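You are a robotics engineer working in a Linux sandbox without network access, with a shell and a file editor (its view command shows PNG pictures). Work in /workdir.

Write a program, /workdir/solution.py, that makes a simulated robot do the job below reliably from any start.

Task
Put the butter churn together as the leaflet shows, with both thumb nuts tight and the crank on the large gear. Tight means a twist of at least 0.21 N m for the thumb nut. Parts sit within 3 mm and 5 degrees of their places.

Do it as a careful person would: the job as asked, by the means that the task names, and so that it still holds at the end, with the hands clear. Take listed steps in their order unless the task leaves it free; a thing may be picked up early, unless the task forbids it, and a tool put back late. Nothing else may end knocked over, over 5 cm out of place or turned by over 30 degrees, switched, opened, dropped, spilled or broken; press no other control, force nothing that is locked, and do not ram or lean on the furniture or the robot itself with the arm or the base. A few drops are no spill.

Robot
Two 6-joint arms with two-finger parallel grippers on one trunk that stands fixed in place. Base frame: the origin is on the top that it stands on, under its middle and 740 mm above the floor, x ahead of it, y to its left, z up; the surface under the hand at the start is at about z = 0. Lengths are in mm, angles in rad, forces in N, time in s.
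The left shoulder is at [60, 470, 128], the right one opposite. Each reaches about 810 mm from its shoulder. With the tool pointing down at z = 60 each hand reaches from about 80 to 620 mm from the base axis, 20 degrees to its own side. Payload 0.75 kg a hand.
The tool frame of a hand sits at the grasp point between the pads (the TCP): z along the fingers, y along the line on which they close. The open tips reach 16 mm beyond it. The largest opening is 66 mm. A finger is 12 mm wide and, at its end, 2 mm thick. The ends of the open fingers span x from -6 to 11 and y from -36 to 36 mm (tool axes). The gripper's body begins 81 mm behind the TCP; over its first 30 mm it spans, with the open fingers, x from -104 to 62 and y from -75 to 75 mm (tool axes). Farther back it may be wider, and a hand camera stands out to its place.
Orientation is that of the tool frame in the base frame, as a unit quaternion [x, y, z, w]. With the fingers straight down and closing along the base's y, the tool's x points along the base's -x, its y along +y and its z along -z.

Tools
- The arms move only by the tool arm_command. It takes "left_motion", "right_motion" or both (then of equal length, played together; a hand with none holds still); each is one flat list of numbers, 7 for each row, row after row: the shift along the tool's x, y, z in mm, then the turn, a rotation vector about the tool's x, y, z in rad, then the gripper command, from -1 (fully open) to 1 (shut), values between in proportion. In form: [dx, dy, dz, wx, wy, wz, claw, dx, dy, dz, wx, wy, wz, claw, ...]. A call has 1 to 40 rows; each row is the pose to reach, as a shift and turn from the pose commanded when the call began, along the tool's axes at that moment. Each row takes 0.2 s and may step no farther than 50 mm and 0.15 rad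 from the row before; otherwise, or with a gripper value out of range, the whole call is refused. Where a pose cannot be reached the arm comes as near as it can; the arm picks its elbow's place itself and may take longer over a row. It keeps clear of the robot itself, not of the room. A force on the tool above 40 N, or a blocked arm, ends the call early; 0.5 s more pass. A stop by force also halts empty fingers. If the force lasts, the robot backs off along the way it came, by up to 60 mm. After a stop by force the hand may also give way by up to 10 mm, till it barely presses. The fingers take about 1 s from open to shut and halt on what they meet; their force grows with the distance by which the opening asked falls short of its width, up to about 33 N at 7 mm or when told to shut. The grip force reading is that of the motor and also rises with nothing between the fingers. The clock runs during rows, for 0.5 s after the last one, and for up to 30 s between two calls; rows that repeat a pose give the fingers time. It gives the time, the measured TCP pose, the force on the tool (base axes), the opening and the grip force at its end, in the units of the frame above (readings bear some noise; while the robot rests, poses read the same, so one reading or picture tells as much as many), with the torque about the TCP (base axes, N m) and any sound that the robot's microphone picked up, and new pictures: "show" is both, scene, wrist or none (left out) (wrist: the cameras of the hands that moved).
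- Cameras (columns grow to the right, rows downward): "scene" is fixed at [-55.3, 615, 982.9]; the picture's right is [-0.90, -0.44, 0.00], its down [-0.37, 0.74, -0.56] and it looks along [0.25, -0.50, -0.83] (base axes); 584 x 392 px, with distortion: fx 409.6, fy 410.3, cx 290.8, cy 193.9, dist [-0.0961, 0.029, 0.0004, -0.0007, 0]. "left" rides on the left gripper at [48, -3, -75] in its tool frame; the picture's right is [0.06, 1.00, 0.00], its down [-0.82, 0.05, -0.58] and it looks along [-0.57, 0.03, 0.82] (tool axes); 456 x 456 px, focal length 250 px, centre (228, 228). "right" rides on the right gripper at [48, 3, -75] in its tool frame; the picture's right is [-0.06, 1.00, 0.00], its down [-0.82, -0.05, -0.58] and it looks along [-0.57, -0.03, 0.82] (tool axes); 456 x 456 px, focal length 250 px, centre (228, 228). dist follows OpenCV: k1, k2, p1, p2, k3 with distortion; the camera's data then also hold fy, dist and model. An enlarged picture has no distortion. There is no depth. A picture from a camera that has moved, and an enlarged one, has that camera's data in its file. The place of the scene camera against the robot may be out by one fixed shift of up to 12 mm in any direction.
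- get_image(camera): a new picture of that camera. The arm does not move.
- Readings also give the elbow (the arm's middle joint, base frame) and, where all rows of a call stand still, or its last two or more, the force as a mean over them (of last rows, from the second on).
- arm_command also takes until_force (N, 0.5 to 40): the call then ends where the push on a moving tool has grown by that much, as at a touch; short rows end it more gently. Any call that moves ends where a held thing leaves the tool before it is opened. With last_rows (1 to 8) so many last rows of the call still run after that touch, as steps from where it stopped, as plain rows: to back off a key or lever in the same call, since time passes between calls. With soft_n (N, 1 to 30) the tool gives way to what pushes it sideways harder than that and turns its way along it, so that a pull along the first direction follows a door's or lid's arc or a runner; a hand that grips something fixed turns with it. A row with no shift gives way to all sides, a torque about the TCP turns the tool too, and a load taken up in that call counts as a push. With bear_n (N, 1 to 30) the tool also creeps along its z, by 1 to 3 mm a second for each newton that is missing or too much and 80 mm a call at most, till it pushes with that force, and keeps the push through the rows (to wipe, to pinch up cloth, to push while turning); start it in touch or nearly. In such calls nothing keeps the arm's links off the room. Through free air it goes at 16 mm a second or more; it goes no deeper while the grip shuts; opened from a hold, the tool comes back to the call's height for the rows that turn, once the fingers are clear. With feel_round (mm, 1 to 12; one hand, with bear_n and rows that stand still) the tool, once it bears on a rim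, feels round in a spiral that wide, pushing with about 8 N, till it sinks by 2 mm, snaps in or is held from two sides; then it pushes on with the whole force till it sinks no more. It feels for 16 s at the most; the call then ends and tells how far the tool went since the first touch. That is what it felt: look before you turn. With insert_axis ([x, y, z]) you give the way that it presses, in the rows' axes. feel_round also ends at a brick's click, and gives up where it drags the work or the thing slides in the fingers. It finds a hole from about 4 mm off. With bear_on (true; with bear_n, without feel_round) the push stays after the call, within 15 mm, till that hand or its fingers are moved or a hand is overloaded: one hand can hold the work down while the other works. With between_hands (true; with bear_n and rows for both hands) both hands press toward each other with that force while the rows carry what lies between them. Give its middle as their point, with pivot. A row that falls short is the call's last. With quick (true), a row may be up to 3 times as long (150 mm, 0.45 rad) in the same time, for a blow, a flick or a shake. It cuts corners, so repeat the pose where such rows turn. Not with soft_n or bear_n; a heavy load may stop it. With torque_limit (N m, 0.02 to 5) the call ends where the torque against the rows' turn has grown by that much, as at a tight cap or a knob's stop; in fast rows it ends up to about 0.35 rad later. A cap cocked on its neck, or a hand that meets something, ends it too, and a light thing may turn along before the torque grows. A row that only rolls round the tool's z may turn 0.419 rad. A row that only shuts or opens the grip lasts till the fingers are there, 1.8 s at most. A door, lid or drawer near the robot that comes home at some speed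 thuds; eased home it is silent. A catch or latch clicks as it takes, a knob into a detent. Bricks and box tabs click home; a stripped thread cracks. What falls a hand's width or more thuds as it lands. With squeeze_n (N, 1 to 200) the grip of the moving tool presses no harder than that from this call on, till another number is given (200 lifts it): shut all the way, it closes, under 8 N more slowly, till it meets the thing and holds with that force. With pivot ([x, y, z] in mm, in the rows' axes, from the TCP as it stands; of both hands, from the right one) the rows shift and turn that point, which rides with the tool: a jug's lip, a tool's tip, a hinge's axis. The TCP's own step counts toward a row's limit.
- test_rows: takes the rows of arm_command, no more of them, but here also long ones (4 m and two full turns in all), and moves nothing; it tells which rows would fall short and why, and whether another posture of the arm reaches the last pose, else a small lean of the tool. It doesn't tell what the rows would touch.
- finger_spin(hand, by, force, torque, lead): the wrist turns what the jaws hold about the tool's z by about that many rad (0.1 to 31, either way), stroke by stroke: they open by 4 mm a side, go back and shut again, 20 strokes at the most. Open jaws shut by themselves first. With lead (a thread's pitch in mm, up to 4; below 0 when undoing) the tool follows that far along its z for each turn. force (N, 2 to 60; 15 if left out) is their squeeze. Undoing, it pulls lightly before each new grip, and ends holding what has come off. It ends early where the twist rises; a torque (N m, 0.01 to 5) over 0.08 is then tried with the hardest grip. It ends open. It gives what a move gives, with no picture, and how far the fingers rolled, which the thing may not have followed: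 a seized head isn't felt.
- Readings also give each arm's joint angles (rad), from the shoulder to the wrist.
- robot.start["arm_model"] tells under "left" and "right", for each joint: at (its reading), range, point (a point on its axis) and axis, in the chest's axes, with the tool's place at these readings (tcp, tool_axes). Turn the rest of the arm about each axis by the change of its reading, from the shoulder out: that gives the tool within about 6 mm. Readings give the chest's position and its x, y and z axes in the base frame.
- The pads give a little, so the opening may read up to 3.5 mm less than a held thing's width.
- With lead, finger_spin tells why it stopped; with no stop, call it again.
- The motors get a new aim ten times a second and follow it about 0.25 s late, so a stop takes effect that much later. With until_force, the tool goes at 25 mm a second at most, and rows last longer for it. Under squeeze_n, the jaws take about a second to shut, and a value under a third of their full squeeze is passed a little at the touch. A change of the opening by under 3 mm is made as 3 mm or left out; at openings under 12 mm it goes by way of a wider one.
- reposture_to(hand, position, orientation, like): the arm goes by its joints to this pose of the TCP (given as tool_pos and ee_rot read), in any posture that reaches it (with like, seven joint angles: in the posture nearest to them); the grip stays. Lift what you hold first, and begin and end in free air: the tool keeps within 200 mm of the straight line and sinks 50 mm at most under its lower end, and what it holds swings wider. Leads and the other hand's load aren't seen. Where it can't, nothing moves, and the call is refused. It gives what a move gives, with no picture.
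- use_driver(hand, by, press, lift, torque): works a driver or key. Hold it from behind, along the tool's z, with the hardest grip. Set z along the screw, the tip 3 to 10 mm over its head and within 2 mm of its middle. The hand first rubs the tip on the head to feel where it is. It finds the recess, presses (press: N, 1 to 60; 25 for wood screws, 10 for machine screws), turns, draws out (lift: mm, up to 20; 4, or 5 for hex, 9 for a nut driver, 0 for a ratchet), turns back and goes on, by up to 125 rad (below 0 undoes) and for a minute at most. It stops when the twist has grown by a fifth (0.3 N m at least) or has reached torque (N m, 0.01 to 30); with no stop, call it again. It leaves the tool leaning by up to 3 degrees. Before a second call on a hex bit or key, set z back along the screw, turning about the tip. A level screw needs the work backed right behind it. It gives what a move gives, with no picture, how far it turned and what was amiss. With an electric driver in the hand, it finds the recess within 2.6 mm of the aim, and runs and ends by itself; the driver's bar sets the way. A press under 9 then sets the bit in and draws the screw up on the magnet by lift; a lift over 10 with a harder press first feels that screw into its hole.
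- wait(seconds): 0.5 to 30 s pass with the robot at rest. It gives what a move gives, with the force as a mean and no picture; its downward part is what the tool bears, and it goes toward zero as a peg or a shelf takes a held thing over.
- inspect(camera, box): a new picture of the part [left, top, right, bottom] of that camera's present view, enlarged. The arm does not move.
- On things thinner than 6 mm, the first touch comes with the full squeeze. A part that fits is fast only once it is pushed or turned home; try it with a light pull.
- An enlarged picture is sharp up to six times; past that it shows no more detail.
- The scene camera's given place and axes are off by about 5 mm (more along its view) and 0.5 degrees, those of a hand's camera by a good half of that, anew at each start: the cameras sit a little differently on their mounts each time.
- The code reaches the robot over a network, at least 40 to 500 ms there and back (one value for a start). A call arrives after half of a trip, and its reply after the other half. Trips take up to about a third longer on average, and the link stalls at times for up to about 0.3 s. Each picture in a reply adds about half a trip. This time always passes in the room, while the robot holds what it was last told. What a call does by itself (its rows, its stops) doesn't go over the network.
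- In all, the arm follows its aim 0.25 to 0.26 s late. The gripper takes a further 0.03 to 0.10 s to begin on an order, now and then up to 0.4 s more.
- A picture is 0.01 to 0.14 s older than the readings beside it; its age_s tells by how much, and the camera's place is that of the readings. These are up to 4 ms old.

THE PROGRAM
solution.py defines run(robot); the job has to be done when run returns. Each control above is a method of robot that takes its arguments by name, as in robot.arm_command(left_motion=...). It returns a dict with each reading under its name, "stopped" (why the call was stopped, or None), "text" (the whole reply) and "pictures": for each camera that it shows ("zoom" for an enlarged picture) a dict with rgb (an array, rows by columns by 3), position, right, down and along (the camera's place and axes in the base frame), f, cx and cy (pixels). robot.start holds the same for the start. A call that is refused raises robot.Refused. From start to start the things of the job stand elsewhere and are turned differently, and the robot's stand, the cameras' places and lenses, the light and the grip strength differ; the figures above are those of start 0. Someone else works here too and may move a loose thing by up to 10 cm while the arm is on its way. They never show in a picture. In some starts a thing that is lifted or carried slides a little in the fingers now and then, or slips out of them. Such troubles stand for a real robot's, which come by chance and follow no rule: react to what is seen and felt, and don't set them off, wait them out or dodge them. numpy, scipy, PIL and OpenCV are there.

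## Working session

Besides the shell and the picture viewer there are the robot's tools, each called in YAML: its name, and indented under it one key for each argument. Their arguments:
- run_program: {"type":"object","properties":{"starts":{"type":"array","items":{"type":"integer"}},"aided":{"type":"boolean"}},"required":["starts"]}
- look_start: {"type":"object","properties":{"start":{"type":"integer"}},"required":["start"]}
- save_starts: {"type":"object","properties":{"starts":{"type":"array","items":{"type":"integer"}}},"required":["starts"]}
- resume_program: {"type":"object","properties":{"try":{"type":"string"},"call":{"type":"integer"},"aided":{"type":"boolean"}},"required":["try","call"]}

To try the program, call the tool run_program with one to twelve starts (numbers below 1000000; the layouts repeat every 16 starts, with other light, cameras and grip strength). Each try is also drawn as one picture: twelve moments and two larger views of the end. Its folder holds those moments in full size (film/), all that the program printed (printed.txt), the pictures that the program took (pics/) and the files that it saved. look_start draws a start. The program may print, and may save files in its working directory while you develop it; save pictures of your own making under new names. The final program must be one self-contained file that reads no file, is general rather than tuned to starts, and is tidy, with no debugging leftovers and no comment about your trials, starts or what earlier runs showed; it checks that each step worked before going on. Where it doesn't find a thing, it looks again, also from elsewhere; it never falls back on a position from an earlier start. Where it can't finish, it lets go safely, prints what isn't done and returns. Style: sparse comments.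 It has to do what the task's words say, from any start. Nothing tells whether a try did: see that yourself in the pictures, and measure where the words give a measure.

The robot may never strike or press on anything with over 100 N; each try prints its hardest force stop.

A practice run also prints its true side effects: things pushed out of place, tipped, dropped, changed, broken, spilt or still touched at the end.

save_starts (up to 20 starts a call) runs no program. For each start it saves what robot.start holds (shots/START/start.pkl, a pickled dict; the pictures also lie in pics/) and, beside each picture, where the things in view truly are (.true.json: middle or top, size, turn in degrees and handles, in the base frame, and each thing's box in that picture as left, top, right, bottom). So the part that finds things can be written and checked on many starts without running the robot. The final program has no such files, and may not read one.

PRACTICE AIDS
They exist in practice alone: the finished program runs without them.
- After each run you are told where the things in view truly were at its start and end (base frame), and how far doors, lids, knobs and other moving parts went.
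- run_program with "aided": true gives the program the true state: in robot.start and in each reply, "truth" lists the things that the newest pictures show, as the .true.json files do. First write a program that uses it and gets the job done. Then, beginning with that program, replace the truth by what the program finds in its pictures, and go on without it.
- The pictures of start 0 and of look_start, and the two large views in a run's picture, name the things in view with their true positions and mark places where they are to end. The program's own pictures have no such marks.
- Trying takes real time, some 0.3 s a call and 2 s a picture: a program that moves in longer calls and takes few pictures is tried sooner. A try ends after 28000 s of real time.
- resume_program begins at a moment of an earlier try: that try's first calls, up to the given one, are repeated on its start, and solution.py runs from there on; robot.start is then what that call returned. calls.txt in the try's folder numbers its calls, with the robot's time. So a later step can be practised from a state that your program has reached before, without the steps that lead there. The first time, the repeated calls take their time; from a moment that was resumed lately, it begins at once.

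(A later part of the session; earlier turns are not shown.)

```bash
cd /workdir && cat src/a_geometry.py src/b_belief.py src/c_vision.py
```

```text
"""Assemble the butter churn: jar, dasher, lid, thumb nuts, small gear, large gear, crank.

Lengths are in mm and angles in rad. Poses are 4x4 matrices; twists are (shift, turn).
"""
from copy import copy
from functools import partial
from itertools import islice, product, takewhile

import cv2
import numpy as np
from scipy.spatial import ConvexHull
from scipy.spatial.transform import Rotation

PI = np.pi
DEG = PI / 180
norm = np.linalg.norm
RNG = np.random.default_rng(0)


class Trouble(Exception):
    """A step did not work out, but may be tried again."""


class Halt(Exception):
    """The job cannot be finished."""


# ---------------------------------------------------------------- geometry

def turn(vector):
    return cv2.Rodrigues(np.array(vector, float))[0]


def turn_of(R):
    return Rotation.from_matrix(R).as_rotvec()


def rot_y(a):
    c, s = np.cos(a), np.sin(a)
    return np.array([[c, 0, s], [0, 1, 0], [-s, 0, c]])


def rot_z(a):
    c, s = np.cos(a), np.sin(a)
    return np.array([[c, -s, 0], [s, c, 0], [0, 0, 1]])


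def pose(p=(0, 0, 0), R=None):
    T = np.eye(4)
    T[:3, 3] = p
    if R is not None:
        T[:3, :3] = R
    return T


def flat(x, y, z, yaw=0.0):
    return pose((x, y, z), rot_z(yaw))


def inv(T):
    return pose(-T[:3, :3].T @ T[:3, 3], T[:3, :3].T)


def apply(T, points):
    return np.asarray(points, float) @ T[:3, :3].T + T[:3, 3]


def raised(T, dz):
    return pose((0, 0, dz)) @ T


def step(twist):
    return pose(twist[:3], turn(twist[3:]))


def step_of(T):
    return np.r_[T[:3, 3], turn_of(T[:3, :3])]


def adjoint(T):
    R = T[:3, :3]
    return np.block([[R, np.cross(T[:3, 3], R.T).T], [np.zeros((3, 3)), R]])


def yaw_of(T):
    return np.arctan2(T[1, 0] - T[0, 1], T[0, 0] + T[1, 1])


def tilt_of(T):
    return np.arccos(np.clip(T[2, 2], -1, 1))


def wrap(a, period=2 * PI):
    return (a + period / 2) % period - period / 2


def pointing(yaw, lean=0.0):
    """Fingers down with the camera looking toward yaw; lean swings the tips that way."""
    return rot_z(yaw) @ rot_y(PI - lean)


def spread(shift, height, tilt, yaw):
    """Standard deviations of a pose, the angles given in degrees."""
    return np.array([shift, shift, height, tilt * DEG, tilt * DEG, yaw * DEG])


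# ---------------------------------------------------------------- shapes

def line(a, b):
    """Rows of (point, tangent), about one for each mm."""
    a, b = np.array(a, float), np.array(b, float)
    n = max(1, round(norm(b - a)))
    t = (np.arange(n)[:, None] + 0.5) / n
    return np.hstack([a + t * (b - a), np.tile((b - a) / norm(b - a), (n, 1))])


def arc(x, y, z, r, start=0.0, end=2 * PI):
    n = round(r * (end - start))
    a = start + (end - start) * (np.arange(n) + 0.5) / n
    return np.c_[x + r * np.cos(a), y + r * np.sin(a), z + 0 * a, -np.sin(a), np.cos(a), 0 * a]


def outline(corners, z):
    return np.vstack([line((*corners[i - 1], z), (*corners[i], z)) for i in range(len(corners))])


def uprights(corners, low, high):
    return np.vstack([line((*c, low), (*c, high)) for c in corners])


def rect(hx, hy, x=0.0):
    return [(x - hx, -hy), (x + hx, -hy), (x + hx, hy), (x - hx, hy)]


def polygon(r, n=16, x=0.0, y=0.0):
    return [(x + r * np.cos(a), y + r * np.sin(a)) for a in np.arange(n) * 2 * PI / n]


def prism(corners, low, high):
    return np.array([(*c, z) for c in corners for z in (low, high)], float)


def rod(r, low, high, x=0.0, y=0.0):
    return prism(polygon(r, 16, x, y), low, high)


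def planes(vertices):
    return np.unique(ConvexHull(vertices).equations.round(5), axis=0)


def blocked(points, eye, solids, margin):
    """Which points are hidden from eye by convex solids, each grown by margin."""
    hidden = np.zeros(len(points), bool)
    for solid in solids:
        near = points @ solid[:, :3].T + solid[:, 3] - margin
        rate = solid[:, :3] @ eye + solid[:, 3] - margin - near
        t = -near / np.where(abs(rate) < 1e-9, 1e-9, rate)
        hidden |= np.where(rate < 0, t, 0).max(1).clip(0) < np.where(rate >= 0, t, 1).min(1).clip(None, 1)
    return hidden


class Shape:
    """Sharp edges, upright round rods (r, low, high, x, y), convex solids and spots by colour.

    under holds the edges that show only from low down; lies the (tilt, spin) at which it rests when it has tipped over.
    """

    def __init__(self, edges, rods=(), solids=(), spots=None, period=2 * PI, contrast=6.0, bulk=None,
                 lookalikes=1, error=0.15, under=(), lies=()):
        self.edges, self.rods, self.under = np.vstack(edges), rods, list(under)
        self.period, self.contrast, self.error = period, contrast, error
        self.twins = np.arange(lookalikes) * period / lookalikes
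        self.spots = {colour: np.array(points, float) for colour, points in (spots or {}).items()}
        self.solids = [planes(s) for s in solids]
        self.bulk = bulk or list(solids)
        walls = [uprights(polygon(r, max(6, int(r / 2)), x, y), low, high)[::11, :3] for r, low, high, x, y in rods]
        self.points = np.vstack([self.edges[::4, :3], *self.bulk, *walls])
        self.height = self.points[:, 2].max()
        self.radius = norm(self.points[:, :2], axis=1).max()
        self.girth = abs(self.points[:, 1]).max()
        self.lies = [np.eye(4)] + [self.resting(rot_y(tilt * DEG) @ rot_z(spin * DEG)) for tilt, spin in lies]

    def resting(self, R):
        """The pose with rotation R in which the shape rests on the origin."""
        return pose(-np.r_[R[:2, 2] * self.height / 2, (self.points @ R[2]).min()], R)

    def contours(self, eye):
        found = [self.edges] + (self.under if eye[2] < 0.5 * np.hypot(eye[0], eye[1]) else [])
        for r, low, high, x, y in self.rods:
            away = np.hypot(eye[0] - x, eye[1] - y)
            if away > 1.2 * r:
                angles = np.arctan2(eye[1] - y, eye[0] - x) + np.arccos(r / away) * np.array([1, -1])
                found.append(uprights([(x + r * np.cos(a), y + r * np.sin(a)) for a in angles], low, high))
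        return np.vstack(found)


POST_X, SHOULDER_Z, STUD_Z = 85.1, 135.5, 164.0
BASE_Z, RECESS_Z, JAR_FLOOR, JAR_TOP = 23.0, 16.0, 6.0, 120.0
SPIGOT, LID_TOP, PIN_Y, PIN_TOP = 5.0, 17.0, 40.5, 35.0
TRAY_FLOOR, TRAY_HALF = 4.0, 124.8
DASHER_TOP, HUB_TOP, CRANK_HOLE = 145.0, 22.0, -25.5
SMALL_TEETH, LARGE_TEETH = 10, 22


def disc_spots(r, z, n=8):
    return [(*c, z) for c in polygon(r, n)]


def teeth(count, root, tip, top):
    """Edges, edges underneath and solids of a gear's teeth; one tooth lies along y."""
    flank = np.array([(root, -1.45), (tip - 2.6, -1.35), (tip, -0.4), (tip, 0.4), (tip - 2.6, 1.35), (root, 1.45)])
    edges, under, solids = [], [], []
    for a in PI / 2 + np.arange(count) * 2 * PI / count:
        c = flank @ rot_z(a)[:2, :2].T
        edges += [line((*c[i], top), (*c[i + 1], top)) for i in (0, 1, 3, 4)]
        under += [line((*c[i], 0), (*c[i + 1], 0)) for i in (0, 1, 3, 4)]
        edges.append(uprights(c[2:4], 1, top - 1))
        solids.append(prism(c, 0, top))
    return edges, under, solids


def stand_shape():
    base, sides = rect(110, 68), (-POST_X, POST_X)
    return Shape(
        [outline(base, BASE_Z), outline(base, 0)[::2], uprights(base, 0, BASE_Z), arc(0, 0, BASE_Z, 53.4)]
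        + [arc(x, 0, SHOULDER_Z, 7.5) for x in sides],
        [r for x in sides for r in ((7.5, BASE_Z + 12, SHOULDER_Z, x, 0), (4, SHOULDER_Z + 2, STUD_Z - 2, x, 0))],
        [prism(base, 0, BASE_Z)] + [s for x in sides for s in (rod(7.5, 0, SHOULDER_Z, x), rod(4, 0, STUD_Z, x))],
        {"brown": [(x, y, BASE_Z) for x in (-100, -65, 65, 100) for y in (-58, -30, 30, 58)]}, PI)


def tray_shape():
    h, c = TRAY_HALF, TRAY_HALF - 18
    edges = [line(*(np.array([(-c, h, 9.5), (c, h, 9.5)]) @ rot_z(k * PI / 2))) for k in range(4)]
    spots = [(x, y, TRAY_FLOOR) for x in np.linspace(-110, 110, 6) for y in np.linspace(-110, 110, 6)]
    rim = [outline(rect(r, r), 11)[::3, :3] for r in (h - 1, h - 4)]
    return Shape(edges, spots={"tray": spots}, period=PI / 2, bulk=rim, error=4.0)


def jar_shape():
    return Shape([arc(0, 0, JAR_TOP, 52), arc(0, 0, JAR_TOP, 48), arc(0, 0, 0.3, 51)],
                 [(52, 5, JAR_TOP - 2, 0, 0)], spots={"any": disc_spots(40, JAR_TOP)}, period=0, contrast=2.5,
                 bulk=[rod(52.5, 0, JAR_TOP)], error=0.4)


def dasher_shape():
    end, blades = rect(3.75, 3.75), (rect(43.5, 2.4), rect(2.4, 43.5))
    edges, under = [outline(end, DASHER_TOP), uprights(end, 126, DASHER_TOP - 1), arc(0, 0, 124.5, 5.9)], []
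    for k in range(4):
        for y in (-2.4, 2.4):
            ends = np.array([(9, y, 58.6), (37, y, 58.6), (43.3, y, 8), (43.3, y, 52)]) @ rot_z(k * PI / 2)
            edges += [line(*ends[:2]), line(*ends[2:])[::2]]
            under += [line(*ends[:2] * (1, 1, 0)), line(*ends[2:])[1::2]]
    return Shape(edges, [(5.9, 64, 123, 0, 0)],
                 [prism(end, 0, DASHER_TOP), rod(5.9, 0, 124.5)] + [prism(b, 0, 58.6) for b in blades],
                 {"wood": disc_spots(18, 58.6, 4) + disc_spots(32, 58.6, 4) + disc_spots(5.95, 80, 6)}, PI / 2,
                 under=under, lies=[(107, 45)])


def lid_shape():
    ears, joint = rect(102, 18), np.arcsin(18 / 56)
    edges = [arc(0, 0, LID_TOP, 6.4), arc(0, PIN_Y, PIN_TOP - 0.3, 3.7), uprights(ears, SPIGOT, LID_TOP)]
    for s in (-1, 1):
        edges.append(arc(s * POST_X, 0, LID_TOP, 5))
        for z, every in ((LID_TOP, 1), (SPIGOT, 2)):
            rim = [arc(0, 0, z, 56, s * PI / 2 - PI / 2 + joint, s * PI / 2 + PI / 2 - joint),
                   line((s * 102, -18, z), (s * 102, 18, z))]
            rim += [line((s * 54, y, z), (s * 102, y, z)) for y in (-18, 18)]
            edges += [e[::every] for e in rim]
    return Shape(edges, [(4, LID_TOP + 1, PIN_TOP - 2, 0, PIN_Y)],
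                 [rod(56, SPIGOT, LID_TOP), prism(ears, SPIGOT, LID_TOP), rod(4, SPIGOT, PIN_TOP, 0, PIN_Y),
                  rod(46, 0, SPIGOT)],
                 {"wood": disc_spots(25, LID_TOP) + disc_spots(49, LID_TOP, 10)
                  + [(x, y, LID_TOP) for x in (-96, -70, 70, 96) for y in (-12, 12)]}, lookalikes=2)


def nut_shape():
    rim = polygon(14, 12)
    under = [outline(rim, 3.5)[1::2], arc(0, 0, 0, 7), arc(0, 0, 0, 4.2)]
    return Shape([outline(rim, 15), outline(rim, 3.5)[::2], arc(0, 0, 15, 4.2)], [(13.8, 4, 14, 0, 0)],
                 [prism(rim, 3.5, 15), rod(7, 0, 3.5)], {"yellow": disc_spots(7, 15) + disc_spots(11.5, 15)}, PI / 6,
                 under=under, lies=[(90, 7.5), (180, 0)])


def small_gear_shape():
    edges, under, solids = teeth(SMALL_TEETH, 9.6, 15, 9.2)
    hole = outline(rect(4.45, 4.45), 19)
    return Shape(edges + [hole, hole, arc(0, 0, 18.5, 8.7)], [(8.8, 11, 18, 0, 0)],
                 solids + [rod(8.7, 0, 18.5), rod(9.4, 0, 9.2)], {"yellow": disc_spots(7.3, 19) + disc_spots(10, 9.3)}, PI,
                 bulk=[rod(15, 0, 9.2), rod(8.8, 0, 19)], lookalikes=SMALL_TEETH // 2,
                 under=under + 2 * [outline(rect(4.45, 4.45), 0)], lies=[(90, 0), (122, 0), (180, 0)])


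def large_gear_shape():
    edges, under, solids = teeth(LARGE_TEETH, 25, 30, 9.2)
    end = rect(5.15, 5.15)
    square = [outline(end, 35.6), uprights(end, HUB_TOP + 1, 35)]
    return Shape(edges + 2 * square + [outline(end, HUB_TOP), arc(0, 0, HUB_TOP - 0.3, 9.4), arc(0, 0, 9.3, 9.5)],
                 [(9.5, 11, HUB_TOP - 1, 0, 0)],
                 solids + [rod(24.5, 0, 9.2), rod(9.4, 0, HUB_TOP - 0.3), prism(end, 0, 35.6)],
                 {"red": disc_spots(15, 9.3) + disc_spots(24, 9.3, 12)}, PI,
                 bulk=[rod(30, 0, 9.2), rod(9.5, 0, HUB_TOP), prism(end, 0, 36)], lookalikes=LARGE_TEETH // 2,
                 under=under + 2 * [arc(0, 0, 0, 4.5)], lies=[(90, 0), (132, 0)])


def crank_shape():
    bar, hole = rect(36.5, 11), rect(6.25, 6.25, CRANK_HOLE)
    return Shape([outline(bar, 11), outline(bar, 0)[::2], uprights(bar, 0, 11),
                  outline(hole, 11), arc(25.6, 0, 42.3, 8.4)[::2]],
                 [(9, 13, 40, 25.6, 0)], [prism(bar, 0, 11), rod(8.3, 0, 42.3, 25.6), rod(9, 0, 40, 25.6)],
                 {"wood": [(x, y, 44) for x, y in polygon(4.5, 6, 25.6)],
                  "dark": [(x, y, 11) for x in (-34, -15, -5, 5) for y in (-7, 7)]},
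                 under=[outline(bar, 0)[1::2], outline(hole, 0)], lies=[(92, 90), (92, -90), (92, 0), (149, 180)])


SHAPES = {"stand": stand_shape(), "tray": tray_shape(), "jar": jar_shape(), "dasher": dasher_shape(),
          "lid": lid_shape(), "nut": nut_shape(), "small gear": small_gear_shape(),
          "large gear": large_gear_shape(), "crank": crank_shape()}

# One finger, with y measured outward from its pad.
FINGER = np.array([(x, y, 16) for x in (-2.4, 7.4) for y in (0, 1.6)]
                  + [(x, y, -62) for x in (-29, 24) for y in (7, 36)], float)
KNUCKLE = prism([(-30, 3.3), (36, 3.3), (36, 60), (-30, 60)], -81, -54)
FINGER_EDGES = [((6.2, -0.1, 16), (-1.3, -0.1, 16)), ((-2.45, 0.2, 13), (-16.23, 4.05, -25)),
                ((9.2, 2.7, 13), (12.73, 10.9, -5))]
PALM = [prism(rect(83, 75, -21), -190, -81), prism(rect(24, 26, 50), -105, -68)]


def both_fingers(points, opening):
    return [(np.array(points, float) + (0, opening / 2, 0)) * (1, s, 1) for s in (1, -1)]


def finger_shape(opening):
    edges = [line(*ends) for edge in FINGER_EDGES for ends in both_fingers(edge, opening)]
    return Shape(edges)


def hand_solids(opening, stroke=0.0):
    """The fingers, with the space they sweep in closing by stroke, then the knuckles and the palm."""
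    swept = np.vstack([FINGER, FINGER - (0, stroke / 2, 0)])
    return both_fingers(swept, opening) + both_fingers(KNUCKLE * (1, 0.72, 1), opening) + PALM


# ---------------------------------------------------------------- what is known, and how well

class Belief:
    """One Kalman filter over the arms' errors, the camera mounts and the things' poses."""

    def __init__(self):
        self.cov = np.zeros((0, 0))
        self.members = []

    def add(self, member, size):
        n = len(self.cov)
        self.cov = np.pad(self.cov, (0, size))
        self.members.append(member)
        return slice(n, n + size)

    def reset(self, slot, sigma):
        self.cov[slot, :] = self.cov[:, slot] = 0
        self.cov[slot, slot] = np.diag(np.square(sigma))

    def relative(self, eye, frame):
        """The pose of frame seen from eye, and how that changes with the state."""
        T = frame.world()
        return inv(eye.world()) @ T, adjoint(inv(T)) @ (frame.jacobian() - eye.jacobian())

    def update(self, eye, frame, seen, information):
        total = np.zeros(len(self.cov))
        for _ in range(5):
            T, J = self.relative(eye, frame)
            gain = self.cov @ J.T @ np.linalg.solve(np.eye(6) + information @ J @ self.cov @ J.T, information)
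            change = gain @ (step_of(inv(T) @ seen) + J @ total) - total
            total += change
            for member in self.members:
                member.shift(change[member.slot])
< truncated lines 377-439 >
...de == "left" else np.ones(6)
        shoulder, elbow, wrist = (np.array(model["point"][i], float) for i in (1, 3, 5))
        self.shoulder = shoulder + np.round(start["chest position"])
        self.upper, self.fore = norm(elbow - shoulder), norm(wrist - elbow)
        self.hand = norm(model["tcp"] - wrist)
        upper, fore = elbow - shoulder, wrist - elbow
        self.crook = model["at"][3] - np.arctan2(np.cross(upper, fore) @ model["axis"][3], upper @ fore)
        self.limits = np.sort(self.joints(np.array(model["range"]).T).T, axis=1)

    def joints(self, readings):
        return np.asarray(readings, float)[..., [0, 1, 3, 4, 5, 6]] * self.signs

    def chain(self, q):
        """The tool's pose, and a point on each joint's axis with its direction."""
        waist = rot_z(q[0])
        fore = waist @ rot_y(q[1] + q[2])
        roll = fore @ rot_z(q[3])
        R = roll @ rot_y(q[4]) @ rot_z(q[5])
        elbow = self.shoulder + self.upper * (waist @ rot_y(q[1] + self.crook))[:, 2]
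        wrist = elbow + self.fore * fore[:, 2]
        points = np.array([self.shoulder, self.shoulder, elbow, wrist, wrist, wrist])
        axes = np.array([waist[:, 2], waist[:, 1], waist[:, 1], fore[:, 2], roll[:, 1], R[:, 2]])
        return pose(wrist + self.hand * R[:, 2], R), points, axes

    def forward(self, q):
        return self.chain(q)[0]

    def stretch(self, T):
        """How much farther the wrist could go from the shoulder."""
        return self.upper + self.fore - norm(T[:3, 3] - self.hand * T[:3, 2] - self.shoulder)

    def inverse(self, T):
        w = T[:3, 3] - self.hand * T[:3, 2] - self.shoulder
        bend = np.arccos(np.clip((w @ w - self.upper ** 2 - self.fore ** 2) / (2 * self.upper * self.fore), -1, 1))
        pitch = (np.arctan2(np.hypot(w[0], w[1]), w[2])
                 - np.arctan2(self.fore * np.sin(bend), self.upper + self.fore * np.cos(bend)))
        waist = np.arctan2(w[1], w[0])
        M = (rot_z(waist) @ rot_y(pitch + bend)).T @ T[:3, :3]
        return np.array([waist, pitch - self.crook, bend + self.crook, np.arctan2(M[1, 2], M[0, 2]),
                         np.arccos(np.clip(M[2, 2], -1, 1)), np.arctan2(M[2, 1], -M[2, 0])])

    def blend(self, T, readings):
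        """The joints from a pose and from joint readings, both of which come rounded."""
        q = self.inverse(T)
        _, points, axes = self.chain(q)
        J = np.vstack([np.cross(axes, T[:3, 3] - points).T / 65, axes.T])
        return q + np.linalg.solve(J.T @ J + np.eye(6), (self.joints(readings) - q).clip(-0.01, 0.01))


class Tool:
    """The true tool frame: the readings, corrected by joint offsets, sag, a shift and passing slack."""

    SLACK = np.r_[[0.45] * 3, [0.1 * DEG] * 3]
    JITTER = np.r_[[0.08] * 3, [0.04 * DEG] * 3]

    def __init__(self, belief, linkage):
        self.belief, self.linkage, self.slot = belief, linkage, belief.add(self, 18)
        self.errors = np.zeros(18)
        self.q = None
        belief.reset(self.slot, np.r_[np.array([1.5, 1.5, 2, 2.5, 2.5, 2.5, 0.3, 0.3, 0.3]) * DEG, 4, 4, 4, self.SLACK])

    def follow(self, q):
        if self.q is not None:
            slack, cov = slice(self.slot.stop - 6, self.slot.stop), self.belief.cov
            keep = np.exp(-norm(q - self.q) / 0.6)
            self.errors[12:] *= keep
            cov[slack, :] *= keep
            cov[:, slack] *= keep
            cov[slack, slack] += np.diag(self.SLACK ** 2 * (1 - keep ** 2) + self.JITTER ** 2)
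        self.q = q

    def shift(self, change):
        self.errors += change

    def offsets(self, q):
        """The matrix that takes the first nine errors to joint offsets at q."""
        _, points, axes = self.linkage.chain(q)
        lever = np.cross(points[5] + 100 * axes[5] - points, (0, 0, -1 / 400))
        return np.c_[np.eye(6), np.diag((lever * axes).sum(1))[:, [1, 2, 4]]]

    def bent(self, q):
        return q + self.offsets(q) @ self.errors[:9]

    def forward(self, q):
        """Where the tool truly stands when the joints read q."""
        return pose(self.errors[9:12]) @ self.linkage.forward(self.bent(q)) @ step(self.errors[12:])

    def inverse(self, T):
        q = bent = self.linkage.inverse(pose(-self.errors[9:12]) @ T @ inv(step(self.errors[12:])))
        for _ in range(2):
            q = bent - self.offsets(q) @ self.errors[:9]
        return q

    def world(self):
        return self.forward(self.q)

    def jacobian(self):
        _, points, axes = self.linkage.chain(self.bent(self.q))
        twists = np.vstack([np.cross(points + self.errors[9:12], axes).T, axes.T])
        J = np.zeros((6, len(self.belief.cov)))
        J[:, self.slot] = np.c_[twists @ self.offsets(self.q), np.eye(6)[:, :3], adjoint(self.world())]
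        return J


# ---------------------------------------------------------------- pictures

class View:
    """One picture from a hand's camera."""

    def __init__(self, picture):
        self.rgb = np.asarray(picture["rgb"])
        self.f, self.centre = picture["f"], np.array([picture["cx"], picture["cy"]]) - 0.5
        self.size = np.array(self.rgb.shape[1::-1])
        self.smooth = cv2.GaussianBlur(self.rgb.astype(np.float32), (0, 0), 0.8)
        self.slopes = {}

    def pixels(self, points):
        return self.centre + self.f * points[..., :2] / points[..., 2:3].clip(1)

    def rays(self, uv):
        return np.c_[(uv - self.centre) / self.f, np.ones(len(uv))]

    def at(self, image, uv):
        index = np.rint(uv.clip(0, self.size - 1)).astype(int)
        return image[index[..., 1], index[..., 0]]

    def inside(self, uv, border=3):
        return ((uv > border) & (uv < self.size - 1 - border)).all(-1)

    def project(self, T, edges):
        """Pixels, edge normals and pixels per mm along the edge."""
        points = apply(T, edges[:, :3])
        uv = self.pixels(points)
        along = (self.pixels(points + 0.1 * edges[:, 3:] @ T[:3, :3].T) - uv) * 10
        length = norm(along, axis=1) + 1e-9
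        return uv, np.c_[-along[:, 1], along[:, 0]] / length[:, None], length * (points[:, 2] > 20)

    def project_all(self, R, p, edges):
        """Pixels and edge normals for many poses at once."""
        points = edges[:, :3] @ R.transpose(0, 2, 1) + p[:, None]
        uv = self.pixels(points)
        along = self.pixels(points + edges[:, 3:] @ R.transpose(0, 2, 1)) - uv
        return uv, along[..., ::-1] * (-1, 1) / (norm(along, axis=2, keepdims=True) + 1e-9)

    def support(self, uv, normals, blur, contrast):
        """From 0 to 1: how well the picture shows an edge across each normal."""
        if blur not in self.slopes:
            soft = cv2.GaussianBlur(self.rgb.astype(np.float32), (0, 0), blur)
            gx, gy = (cv2.Sobel(soft, -1, *d) * blur / 8 for d in ((1, 0), (0, 1)))
            self.slopes[blur] = np.dstack([(gx * gx).sum(2), 2 * (gx * gy).sum(2), (gy * gy).sum(2)])
        xx, xy, yy = np.moveaxis(self.at(self.slopes[blur], uv), -1, 0)
        c, s = normals[..., 0], normals[..., 1]
        across = (xx * c * c + xy * c * s + yy * s * s).clip(0)
        sharp = (np.sqrt(across) - 1.5 * np.sqrt((xx + yy - across).clip(0))).clip(0)
        return sharp / (sharp + contrast) * self.inside(uv, 1)

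    def nearest_edges(self, uv, normals, reach, contrast):
        """The offset along each normal to the likeliest edge, and its weight."""
        k = np.arange(-reach - 1, reach + 1.1, 0.5)
        profile = 0
        for aside in (-1, 0, 1):
            grid = (uv + aside * normals[:, ::-1] * (1, -1))[:, None] + k[:, None] * normals[:, None]
            grid = grid.astype(np.float32)
            profile = profile + cv2.remap(self.smooth, grid[..., 0], grid[..., 1], cv2.INTER_CUBIC,
                                          borderMode=cv2.BORDER_REPLICATE) / 3
        slope = norm(profile[:, 2:] - profile[:, :-2], axis=2)
        before, here, after, k = slope[:, :-2], slope[:, 1:-1], slope[:, 2:], k[2:-2]
        merit = ((here > before) & (here >= after) & (here > 0.55 * contrast)) * np.sqrt(here)
        merit = merit * np.exp(-0.5 * (k / (0.6 * reach)) ** 2)
        at = np.arange(len(uv)), merit.argmax(1)
        a, b, c = before[at], here[at], after[at]
        offset = k[at[1]] + 0.25 * (a - c) / np.minimum(a - 2 * b + c, -1e-6)
        return offset.clip(-reach, reach), (merit[at] > 0) * np.minimum(b / (1.6 * contrast), 1)

    def white(self):
        """The colour of the table."""
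        pixels = self.smooth[::4, ::4].reshape(-1, 3)
        bright = pixels.max(1)
        pale = (np.ptp(pixels, axis=1) < 0.2 * bright) & (bright > np.percentile(bright, 45))
        return np.median(pixels[pale], axis=0) if pale.sum() > 50 else np.full(3, 150.0)

    def colours(self, white):
        hue, saturation, value = cv2.split(cv2.cvtColor(self.smooth / np.float32(white), cv2.COLOR_RGB2HSV))
        hue = wrap(hue, 360)
        return {
            "red": (abs(hue) < 12) & (saturation > 0.4) & (value > 0.25),
            "brown": (hue > 4) & (hue < 33) & (saturation > 0.17) & (saturation < 0.7) & (value > 0.2) & (value < 1.05),
            "wood": (hue > 22) & (hue < 44) & (saturation > 0.3) & (saturation < 0.8) & (value > 0.4),
            "yellow": (hue > 32) & (hue < 68) & (saturation > np.where(hue > 44, 0.3, 0.6)) & (value > 0.25),
            "tray": ((abs(hue) > 150) & (saturation > 0.2)) | ((saturation < 0.16) & (value > 0.35) & (value < 0.85)),
            "dark": (saturation < 0.3) & (value < 0.6),
            "any": value > 0.3,
        }


class Match:
    """A shape fitted to the edges in one picture. Poses are in the camera's frame."""

    def __init__(self, view, shape, T, cov, screens):
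        self.view, self.shape, self.screens = view, shape, screens
        self.T = self.guess = T
        self.cov = cov + np.diag(spread(0.05, 0.05, 0.02, 0.02) ** 2)
        self.information = np.zeros((6, 6))
        self.quality = self.crown = 0.0
        self.choose_edges()

    def unhidden(self, points):
        free = ~blocked(points, inv(self.T)[:3, 3], self.shape.solids, -0.15)
        for T, solids, margin in self.screens:
            if free.any():
                free[free] = ~blocked(apply(inv(T) @ self.T, points[free]), inv(T)[:3, 3], solids, margin)
        return free

    def choose_edges(self):
        edges = self.shape.contours(inv(self.T)[:3, 3])
        uv, _, length = self.view.project(self.T, edges)
        length = length * self.view.inside(uv)
        spacing = max(2.5, length.sum() / 700)
        edges = edges[np.arange(len(edges)) * 0.618034 % 1 < length / spacing]
        self.edges = edges[self.unhidden(edges[:, :3])]

    def shown(self):
        """The share of the shape's near side that the picture shows."""
        eye = inv(self.T)[:3, 3]
        points = self.shape.contours(eye)[::5, :3]
        points = points[~blocked(points, eye, self.shape.solids, -0.15)]
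        return (self.view.inside(self.view.pixels(apply(self.T, points))) & self.unhidden(points)).mean()

    def rates(self, normals):
        """How far each edge moves along its normal, in pixels, with a twist of the shape."""
        p = apply(self.T, self.edges[:, :3])
        g = np.c_[normals, -(normals * p[:, :2]).sum(1) / p[:, 2]] * self.view.f / p[:, 2:] @ self.T[:3, :3]
        return np.c_[g, np.cross(self.edges[:, :3], g)]

    def doubt(self):
        J = self.rates(self.view.project(self.T, self.edges)[1])
        return np.sqrt(np.percentile(((J @ self.cov) * J).sum(1), 85))

    def search(self, tries=1200):
        """Try random poses within the doubt, from coarse to fine."""
        doubt, root = self.doubt(), np.linalg.cholesky(self.cov)
        edges = self.edges[::max(1, len(self.edges) // 110)]
        best, scale = np.zeros(6), 1.3
        while scale * doubt > 0.7:
            blur = 2 ** np.clip(round(np.log2(scale * doubt / 5)), 0, 3)
            draws = best + scale * RNG.standard_normal((tries, 6)) * (np.arange(tries) > 0)[:, None]
            twists = draws @ root.T
            R = self.guess[:3, :3] @ Rotation.from_rotvec(twists[:, 3:]).as_matrix()
            uv, normals = self.view.project_all(R, apply(self.guess, twists[:, :3]), edges)
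            score = self.view.support(uv, normals, 1.1 * blur, self.shape.contrast).mean(1)
            k = (score - 0.002 * (draws ** 2).sum(1)).argmax()
            best, scale, tries = draws[k], scale * 0.42, max(tries // 2, 150)
            self.T = self.guess @ step(twists[k])

    def refine(self):
        grain = max(1.0, 0.3 * self.view.f / norm(self.T[:3, 3]))
        for i, reach in enumerate(np.array([4, 3, 2.5, 2, 2]) * grain):
            if i in (0, 2):
                self.choose_edges()
            if len(self.edges) < 12:
                return
            uv, normals, _ = self.view.project(self.T, self.edges)
            offset, strength = self.view.nearest_edges(uv, normals, reach, self.shape.contrast)
            J, moved = self.rates(normals), np.zeros(6)
            for _ in range(3):
                weight = strength / (1 + ((offset - J @ moved) / (0.35 * reach)) ** 2) ** 2 / (0.8 * grain) ** 2
                H = J.T @ (weight[:, None] * J)
                so_far = step_of(inv(self.guess) @ self.T)
                pull = J.T @ (weight * offset)
                moved = np.linalg.solve(np.eye(6) + self.cov @ H, self.cov @ pull - so_far)
            self.T = self.T @ step(moved)
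        hit = (strength > 0) & (abs(offset - J @ moved) < 0.9 * grain)
        self.quality = hit.mean()
        upper = self.edges[:, 2] > self.shape.height / 2
        self.crown = self.view.support(uv, normals, 1.1, self.shape.contrast) @ upper / (upper.sum() + 1)
        self.seen = self.T @ step(np.linalg.solve(H + np.diag(spread(2, 2, 4, 4) ** -2), pull - H @ moved))
        self.weigh(H / (weight.sum() + 1e-9))

    def weigh(self, H):
        """Edges err together: they count as a dozen readings, and tell the distance poorly."""
        points = apply(self.T, self.edges[:, :3])
        middle = points.mean(0)
        size = norm(middle) / self.view.f
        error = self.shape.error + 0.2 * size
        H = H * 12 * self.quality ** 2 * (size / error) ** 2
        sight = np.r_[middle @ self.T[:3, :3], 0, 0, 0] * 0.6 * error / norm(points.std(0))
        self.information = np.linalg.solve(np.eye(6) + H @ np.outer(sight, sight), H)

    def merit(self):
        moved = step_of(inv(self.guess) @ self.T)
        return self.quality - 0.003 * moved @ np.linalg.solve(self.cov, moved)

    def run(self, tries=1200):
        """The best of a fit from the guess and of up to three from a search."""
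        fits = [self]
        for k in range(4 if len(self.edges) >= 12 else 0):
            fits.append(copy(self))
            if k:
                fits[-1].search(tries)
            fits[-1].refine()
            if k and not 0.4 < max(fit.quality for fit in fits) < 0.85:
                break
        return max(fits, key=Match.merit)
```

```bash
cd /workdir && sed -n 30,100p src/b_belief.py; cat src/d_arm.py src/e_room.py src/f_bench.py
```

```text
            T, J = self.relative(eye, frame)
            gain = self.cov @ J.T @ np.linalg.solve(np.eye(6) + information @ J @ self.cov @ J.T, information)
            change = gain @ (step_of(inv(T) @ seen) + J @ total) - total
            total += change
            for member in self.members:
                member.shift(change[member.slot])
            if abs(change).max() < 0.01:
                break
        cov = self.cov - gain @ J @ self.cov
        self.cov = (cov + cov.T) / 2


class Frame:
    """A pose that rides on a parent frame, or stands in the base frame."""

    def __init__(self, belief, parent=None, local=np.eye(4), sigma=np.zeros(6)):
        self.belief, self.slot = belief, belief.add(self, 6)
        self.put(parent, local, sigma)

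    def put(self, parent, local, sigma):
        self.parent, self.local = parent, local.copy()
        self.belief.reset(self.slot, sigma)

    def loosen(self, sigma, about=np.eye(4)):
        """Add doubt, given in the axes of a pose within this frame."""
        root = adjoint(about) * sigma
        self.belief.cov[self.slot, self.slot] += root @ root.T

    def shift(self, change):
        self.local = self.local @ step(change)

    def world(self):
        return self.parent.world() @ self.local if self.parent else self.local

    def jacobian(self):
        J = self.parent.jacobian() if self.parent else np.zeros((6, len(self.belief.cov)))
        J[:, self.slot] += adjoint(self.world())
        return J


class Thing(Frame):
    def __init__(self, belief, kind):
        super().__init__(belief)
        self.kind, self.shape = kind, SHAPES[kind]
        self.known = self.fitted = self.strayed = False

    def points(self):
        return apply(self.world(), self.shape.points)

    def forget(self):
        self.put(None, self.world(), np.zeros(6))
        self.known = self.fitted = False
        self.strayed = self.kind != "stand"

    def spin(self, angle):
        """Turn the frame about its own z, and give that turn."""
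        T, cov = flat(0, 0, 0, angle), self.belief.cov
        self.local = self.local @ T
        cov[self.slot, :] = adjoint(inv(T)) @ cov[self.slot, :]
        cov[:, self.slot] = cov[:, self.slot] @ adjoint(inv(T)).T
        return T


class Linkage:
    """An arm's kinematics. Joints are mirrored on the left, so that both arms read alike."""

    def __init__(self, start, side):
        model = start["arm_model"][side]
        self.signs = np.array([-1, 1, 1, -1, 1, -1]) if side == "left" else np.ones(6)
        shoulder, elbow, wrist = (np.array(model["point"][i], float) for i in (1, 3, 5))
        self.shoulder = shoulder + np.round(start["chest position"])


# ---------------------------------------------------------------- moving an arm

def camera_mount(side):
    s = 1 if side == "left" else -1
    right, along = np.array([0.06 * s, 0.9982, 0]), np.array([-0.5738, 0.0346 * s, 0.8183])
    axes = Rotation.from_matrix(np.c_[right, np.cross(along, right), along]).as_matrix()
    return pose((47.5, -3 * s, -75.7), axes)


class Arm:
    """Moves are given in joint readings; the commands allow for each joint's sag and play."""

    PLAY = np.array([2.7, 13.5, 4.5, 2.2, 3.2, 2.2]) / 1000
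    WIDEST = 66.0

    def __init__(self, robot, belief, side):
        self.robot, self.side = robot, side
        self.linkage = Linkage(robot.start, side)
        self.tool = Tool(belief, self.linkage)
        self.camera = Frame(belief, self.tool, camera_mount(side), spread(3, 3, 0.4, 0.4))
        self.read(robot.start)
        self.command, self.sag = self.tool.q, np.zeros(6)
        self.opening, self.held, self.adrift = self.WIDEST, None, True

    def read(self, reply):
        T = pose(reply[self.side + "_tool_pos"], Rotation.from_quat(reply[self.side + "_ee_rot"]).as_matrix())
        self.tool.follow(self.linkage.blend(T, reply[self.side + "_joint angles"]))
        self.width = reply[self.side + "_grip_width"]
        self.reply = reply

    def strain(self, q):
        """Small in an easy posture, infinite near a joint's end or a singular posture."""
        bend = q[2] - self.linkage.crook
        spare = min((q - self.linkage.limits[:, 0]).min(), (self.linkage.limits[:, 1] - q).min(),
                    bend - 0.15, q[4] - 0.3, 1.6 - abs(q[3]), 1.9 - abs(q[0]))
        return np.inf if spare < 0.07 else 0.25 / spare + 0.1 * q[5] ** 2

    def play(self, rows, goal, **options):
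        """Play rows that end at the commanded joints goal; tells whether they ran to their end."""
        motion = np.c_[rows, np.full(len(rows), 1 - 2 * self.opening / self.WIDEST)].ravel().tolist()
        self.read(self.robot.arm_command(**{self.side + "_motion": motion}, **options))
        ran = not self.reply["stopped"] and "out of reach" not in self.reply["text"]
        self.command = goal if ran else self.tool.q + self.sag
        self.adrift |= not ran
        return ran

    def send(self, commands, **options):
        for first in range(0, len(commands), 40):
            batch, back = commands[first:first + 40], inv(self.linkage.forward(self.command))
            if not self.play([step_of(back @ self.linkage.forward(q)) for q in batch], batch[-1], **options):
                raise Trouble("the %s arm was stopped: %s" % (self.side, self.reply["stopped"] or "out of reach"))

    def roll(self, angle, rate, **options):
        """Turn the last joint alone to angle, by rate a row; tells whether it got there."""
        marks = np.linspace(self.command[5], angle, 2 + int(abs(angle - self.command[5]) / rate))[1:]
        return all(self.play([(0, 0, 0, 0, 0, a - self.command[5]) for a in batch], np.r_[self.command[:5], batch[-1]], **options)
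                   for batch in np.array_split(marks, 1 + len(marks) // 40))

    def twist(self):
        """The torque that resists a roll, in N m."""
        return -self.tool.world()[:3, 2] @ self.reply[self.side + "_torque"]

    def follow(self, path, pace=28.0, learn=True):
        """Go along a path of joint readings, easing in and out. pace is in mm a row."""
        path = np.array([self.tool.q, *path])
        poses = [self.linkage.forward(q) for q in path]
        lengths = [max(norm(t[:3]), 300 * norm(t[3:]), 1e-6)
                   for t in (step_of(inv(a) @ b) for a, b in zip(poses, poses[1:]))]
        along = np.r_[0, np.cumsum(lengths)]
        count = int(along[-1] / pace) + (1 if along[-1] < 4 else 3)
        speed = np.minimum(np.minimum(np.arange(count) + 1, count - np.arange(count)), 3)
        marks = along[-1] * np.cumsum(speed) / speed.sum()
        path = np.array([np.interp(marks, along, joint) for joint in path.T]).T
        stands, commands = self.tool.q, []
        side = ((self.command - stands - self.sag) / self.PLAY).clip(-0.5, 0.5)
        for q in path:
            moving = abs(q - stands) > 0.0007
            side = np.where(moving, np.sign(q - stands), side)
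            stands = np.where(moving, q, stands)
            commands.append(q + self.sag + side * self.PLAY)
        self.send(self.gentle(commands + commands[-1:]))
        if learn:
            self.sag += (path[-1] - self.tool.q) * (0.7 if along[-1] > 40 else 0.3)

    def gentle(self, commands):
        """Put in rows wherever one step would be too long."""
        rows = []
        for a, b in zip([self.command] + commands, commands):
            t = step_of(inv(self.linkage.forward(a)) @ self.linkage.forward(b))
            rows += list(np.linspace(a, b, 2 + int(max(norm(t[:3]) / 42, norm(t[3:]) / 0.125)))[1:])
        return rows

    def line_to(self, T):
        here = self.tool.world()
        shift, swing = T[:3, 3] - here[:3, 3], turn_of(T[:3, :3] @ here[:3, :3].T)
        shares = np.linspace(0, 1, 2 + int(norm(shift) / 10 + norm(swing) / 0.1))[1:]
        return [self.tool.inverse(pose(here[:3, 3] + s * shift, turn(s * swing) @ here[:3, :3])) for s in shares]

    def straight(self, T, pace=12.0, learn=True):
        self.follow(self.line_to(T), pace, learn)

    def rise(self, height, pace=12.0):
        """Go straight up by height, or as far as the arm reaches."""
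        path = list(takewhile(lambda q: self.strain(q) < np.inf, self.line_to(raised(self.tool.world(), height))))
        if path:
            self.follow(path, pace)

    def travel(self, stops, pace):
        for q in stops:
            count = int(abs(q - self.tool.q).max() / 0.05)
            if count or q is stops[-1]:
                self.follow(np.linspace(self.tool.q, q, count + 2)[1:], pace)

    def settle(self, T, within=1.0, tries=5):
        for _ in range(tries):
            error = step_of(inv(self.tool.world()) @ T)
            if norm(error[:3]) < within and norm(error[3:]) < within / 80:
                break
            self.straight(T)

    def zero(self):
        """Have the commanded pose set outright, since rows only tell how it changes."""
        T = self.linkage.forward(self.command)
        self.read(self.robot.reposture_to(hand=self.side, position=T[:3, 3].tolist(), like=list(self.reply[self.side + "_joint angles"]),
                                          orientation=Rotation.from_matrix(T[:3, :3]).as_quat().tolist()))
        self.adrift = False

    def relax(self):
        """Command the pose where the arm stands, so that it pushes on nothing."""
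        self.send(self.gentle([self.tool.q + self.sag]))

    def grip(self, opening, **options):
        self.opening = opening
        self.send([self.command] * 3, **options)


# ---------------------------------------------------------------- keeping clear

def padded(solids):
    """The planes of convex solids as one array."""
    faces = [planes(s) for s in solids]
    return np.array([np.resize(f, (max(map(len, faces)), 4)) for f in faces])


class Room:
    """The gap between one arm, with what it carries, and everything else."""

    LINK_RADIUS, BODY_MARGIN, FAR = 48.0, 7.0, 40.0

    def __init__(self, arm, things, opening, load=None, grasp=None, stroke=0.0):
        self.arm, self.load = arm, load
        others = [t.points() for t in things if t.known and t is not load]
        self.points = np.vstack(others + [np.zeros((0, 3))])
        x, y, _ = arm.linkage.shoulder
        columns = [(x, side * y, z, r) for side in (1, -1) for z, r in ((25, 105), (70, 70), (120, 70), (170, 70))]
        columns += [(0, 0, z, 60) for z in range(20, 500, 40)]
        self.fixed = np.vstack([arc(*c)[::12, :3] for c in columns])
        self.floor = max([t.shape.height + 15 for t in things if not t.known], default=0)
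        # The leaflet leans back just beyond the work.
        self.back = max(self.points[:, 0].max(initial=0), 450)
        solids = hand_solids(opening, stroke) + ([apply(grasp, s) for s in load.shape.bulk] if load else [])
        self.corners, self.faces = np.vstack(solids), padded(solids)
        self.faces[2:6, :, 3] -= self.BODY_MARGIN
        self.skirt = np.hstack([np.full(len(s), self.BODY_MARGIN * (2 <= k < 6)) for k, s in enumerate(solids)])

    def gap(self, q):
        T = self.arm.tool.forward(q)
        corners = apply(T, self.corners)
        gaps = [self.FAR, (corners[:, 2] - self.skirt).min() - self.floor, (self.back + 0.45 * corners[:, 2] - corners[:, 0]).min()]
        points = np.vstack([self.points, self.fixed])
        points = points[((points > corners.min(0) - self.FAR) & (points < corners.max(0) + self.FAR)).all(1)]
        if len(points):
            gaps.append((self.faces[..., :3] @ apply(inv(T), points).T + self.faces[..., 3:]).max(1).min())
        joints = self.arm.linkage.chain(self.arm.tool.bent(q))[1]
        tall = self.points[self.points[:, 2] > 60]
        for a, b in ((joints[1], joints[2]), (joints[2], joints[3])):
            if len(tall):
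                share = ((tall - a) @ (b - a) / norm(b - a) ** 2).clip(0, 1)
                gaps.append(norm(tall - a - share[:, None] * (b - a), axis=1).min() - self.LINK_RADIUS)
        return min(gaps)

    def cost(self, T, least=1.0):
        """How awkward a pose is; infinite where it cannot be had."""
        q = self.arm.tool.inverse(T)
        strain = self.arm.strain(q)
        if strain == np.inf:
            return strain
        gap = self.gap(q)
        return np.inf if gap < least else strain + 3 / (gap - least + 1)

    def clear(self, stops, margin):
        """Whether the way through stops keeps the margin, which tapers off toward both ends."""
        ends = [(self.arm.tool.forward(q), min(0.8 * gap, gap) - 0.5)
                for q, gap in ((q, self.gap(q)) for q in (stops[0], stops[-1]))]
        for a, b in zip(stops, stops[1:]):
            for q in np.linspace(a, b, 2 + int(norm((b - a) * (500, 500, 350, 200, 200, 130)) / 10))[1:]:
                T = self.arm.tool.forward(q)
                room = [gap + 0.3 * np.hypot(*(T - end)[:2, 3]) + 4 * norm(T[:3, :3] - end[:3, :3]) for end, gap in ends]
                if self.gap(q) < min(margin, *room):
                    return False
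        return True

    def lifted(self, q, height):
        """The posture above q, drawn in toward the shoulder as far as that height asks."""
        T = self.arm.tool.forward(q)
        T[2, 3] = max(T[2, 3], height)
        inward = np.r_[(self.arm.linkage.shoulder - T[:3, 3])[:2], 0]
        for share in np.arange(0, 0.6, 0.02):
            above = self.arm.tool.inverse(pose(share * inward) @ T)
            if self.arm.strain(above) < np.inf:
                return above
        return q

    def detours(self, start, goal):
        """Lists of stops, the lowest first; a load goes round things rather than over them."""
        begin, end = (self.arm.tool.forward(q) for q in (start, goal))
        low = min(begin[2, 3], end[2, 3])
        asides = polygon(120, 24) + polygon(180, 24) if self.load and end[2, 3] - low < 80 else []
        asides.sort(key=lambda aside: norm((end - begin)[:2, 3] + aside) + norm(aside))
        middles = [self.arm.tool.inverse(pose((*aside, 0)) @ end) for aside in asides[:32]]
        for rise in (0, 25, 50, 80, 110, 150, 190, 230, 280, 340):
            yield [self.lifted(start, low + rise), self.lifted(goal, low + rise)]
            for middle in middles if 0 < rise <= 50 else []:
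                if self.arm.strain(middle) < np.inf:
                    yield [self.lifted(q, low + rise) for q in (start, middle, goal)]
        rng = np.random.default_rng(0)
        for _ in range(250):
            height, near = low + rng.uniform(20, 300), (start, goal)[rng.integers(2)]
            T = pose(np.r_[rng.uniform(-220, 220, 2), 0]) @ self.arm.tool.forward(near)
            middle = self.lifted(self.arm.tool.inverse(T), height)
            if self.arm.strain(middle) < np.inf:
                yield [self.lifted(start, height), middle, self.lifted(goal, rng.uniform(low, height))]

    def route(self, goal):
        start = self.arm.tool.q
        for margin in (22, 12):
            for stops in self.detours(start, goal):
                if self.clear([start, *stops, goal], margin):
                    return [*stops, goal]
        raise Trouble("the %s arm has no clear way" % self.arm.side)


# ---------------------------------------------------------------- looking

class Bench:
    """The robot, the things on the table and what the hand cameras tell of them."""

    KINDS = ["stand", "lid", "dasher", "jar", "nut", "nut", "small gear", "large gear", "crank", "tray", "tray"]

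    def __init__(self, robot):
        self.robot, self.belief = robot, Belief()
        self.arms = [Arm(robot, self.belief, side) for side in ("left", "right")]
        self.things = [Thing(self.belief, kind) for kind in self.KINDS]
        for arm in self.arms:
            self.sight_fingers(arm, View(robot.start["pictures"][arm.side]))

    def thing(self, kind):
        return next(t for t in self.things if t.kind == kind)

    def room(self, arm):
        return Room(arm, self.things, arm.width, arm.held, arm.held and arm.held.local)

    def park(self, arm):
        x, y, _ = arm.linkage.shoulder
        rest = arm.tool.inverse(pose((x + 200, y, 330), pointing(0)))
        if abs(rest - arm.tool.q).max() > 0.1:
            arm.travel(self.room(arm).route(rest), 28)
        if arm.adrift:
            arm.zero()

    def travel(self, arm, T):
        for other in self.arms:
            if other is not arm:
                self.park(other)
        arm.travel(self.room(arm).route(arm.tool.inverse(T)), 18 if arm.held else 28)

    def picture(self, arm):
        return View(self.robot.get_image(camera=arm.side)["pictures"][arm.side])

    def close_up(self, arm, points):
        """An enlarged picture round some points of the base frame, or None if they are out of view."""
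        seen = apply(inv(arm.camera.world()), points)
        uv = 228 + 250 * seen[:, :2] / seen[:, 2:].clip(1)
        uv = uv[(abs(uv - 228) < 228).all(1)]
        if not len(uv):
            return None
        half = np.clip(np.ptp(uv, axis=0).max() * 0.6 + 8, 38, 227)
        middle = np.clip((uv.min(0) + uv.max(0)) / 2, half, 456 - half)
        box = [int(v) for v in (*(middle - half), *(middle + half))]
        return View(self.robot.inspect(camera=arm.side, box=box)["pictures"]["zoom"])

    def screens(self, arm, thing, T):
        """What may hide a thing that stands at T in the camera's frame."""
        eye = inv(arm.camera.world())
        screens = [(inv(arm.camera.local), [planes(s) for s in hand_solids(arm.width)[:4]], 1.0)]
        for other in self.things:
            if other.known and other is not thing and other.shape.solids:
                place = T @ other.local if other.parent is thing else eye @ other.world()
                screens.append((place, other.shape.solids, 0.2 if other.fitted and thing.fitted else 1.0))
        return screens

    def match(self, arm, view, thing, tries):
        T, J = self.belief.relative(arm.camera, thing)
        return Match(view, thing.shape, T, J @ self.belief.cov @ J.T, self.screens(arm, thing, T)).run(tries)

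    def observe(self, arm, view, thing, tries=1200):
        """Refine a thing's pose. True if it is seen, False if it is missed, None if it is not in view."""
        if view is None:
            return None
        match = self.match(arm, view, thing, tries)
        if len(match.edges) < 30:
            return None
        if match.quality < 0.55:
            return False
        self.belief.update(arm.camera, thing, match.seen, match.information)
        return True

    def look(self, arm):
        view = self.picture(arm)
        return {t: self.observe(arm, view, t) for t in self.things if t.known and t.kind != "tray"}

    def study(self, arm, thing, points=None):
        return self.observe(arm, self.close_up(arm, thing.points() if points is None else points), thing)

    def sight_fingers(self, arm, view):
        T, J = self.belief.relative(arm.camera, arm.tool)
        match = Match(view, finger_shape(arm.width), T, J @ self.belief.cov @ J.T, []).run()
        if match.quality > 0.75:
            self.belief.update(arm.camera, arm.tool, match.seen, match.information)

    def vantage(self, arm, point, distance, slant=None, bearing=None):
        """A tool pose that shows point in the clear upper part of the picture, or None."""
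        ray = apply(arm.camera.local, np.array([0, -0.4, 0.92]) * distance)
        room, options = self.room(arm), []
        for lean in np.arange(-30, 51, 10) * DEG:
            for yaw in np.arange(24) * PI / 12:
                R = pointing(yaw, lean)
                T = pose(point - R @ ray, R)
                q = arm.tool.inverse(T)
                cost = arm.strain(q) + 0.3 * norm(q - arm.tool.q) + 4 * (lean - (slant or 0)) ** 2
                options.append((cost + (0 if bearing is None else 2 * wrap(yaw - bearing) ** 2), T))
        for cost, T in sorted(options, key=lambda o: o[0]):
            if cost < np.inf and room.cost(T, 15) < np.inf:
                return T
        return None
```

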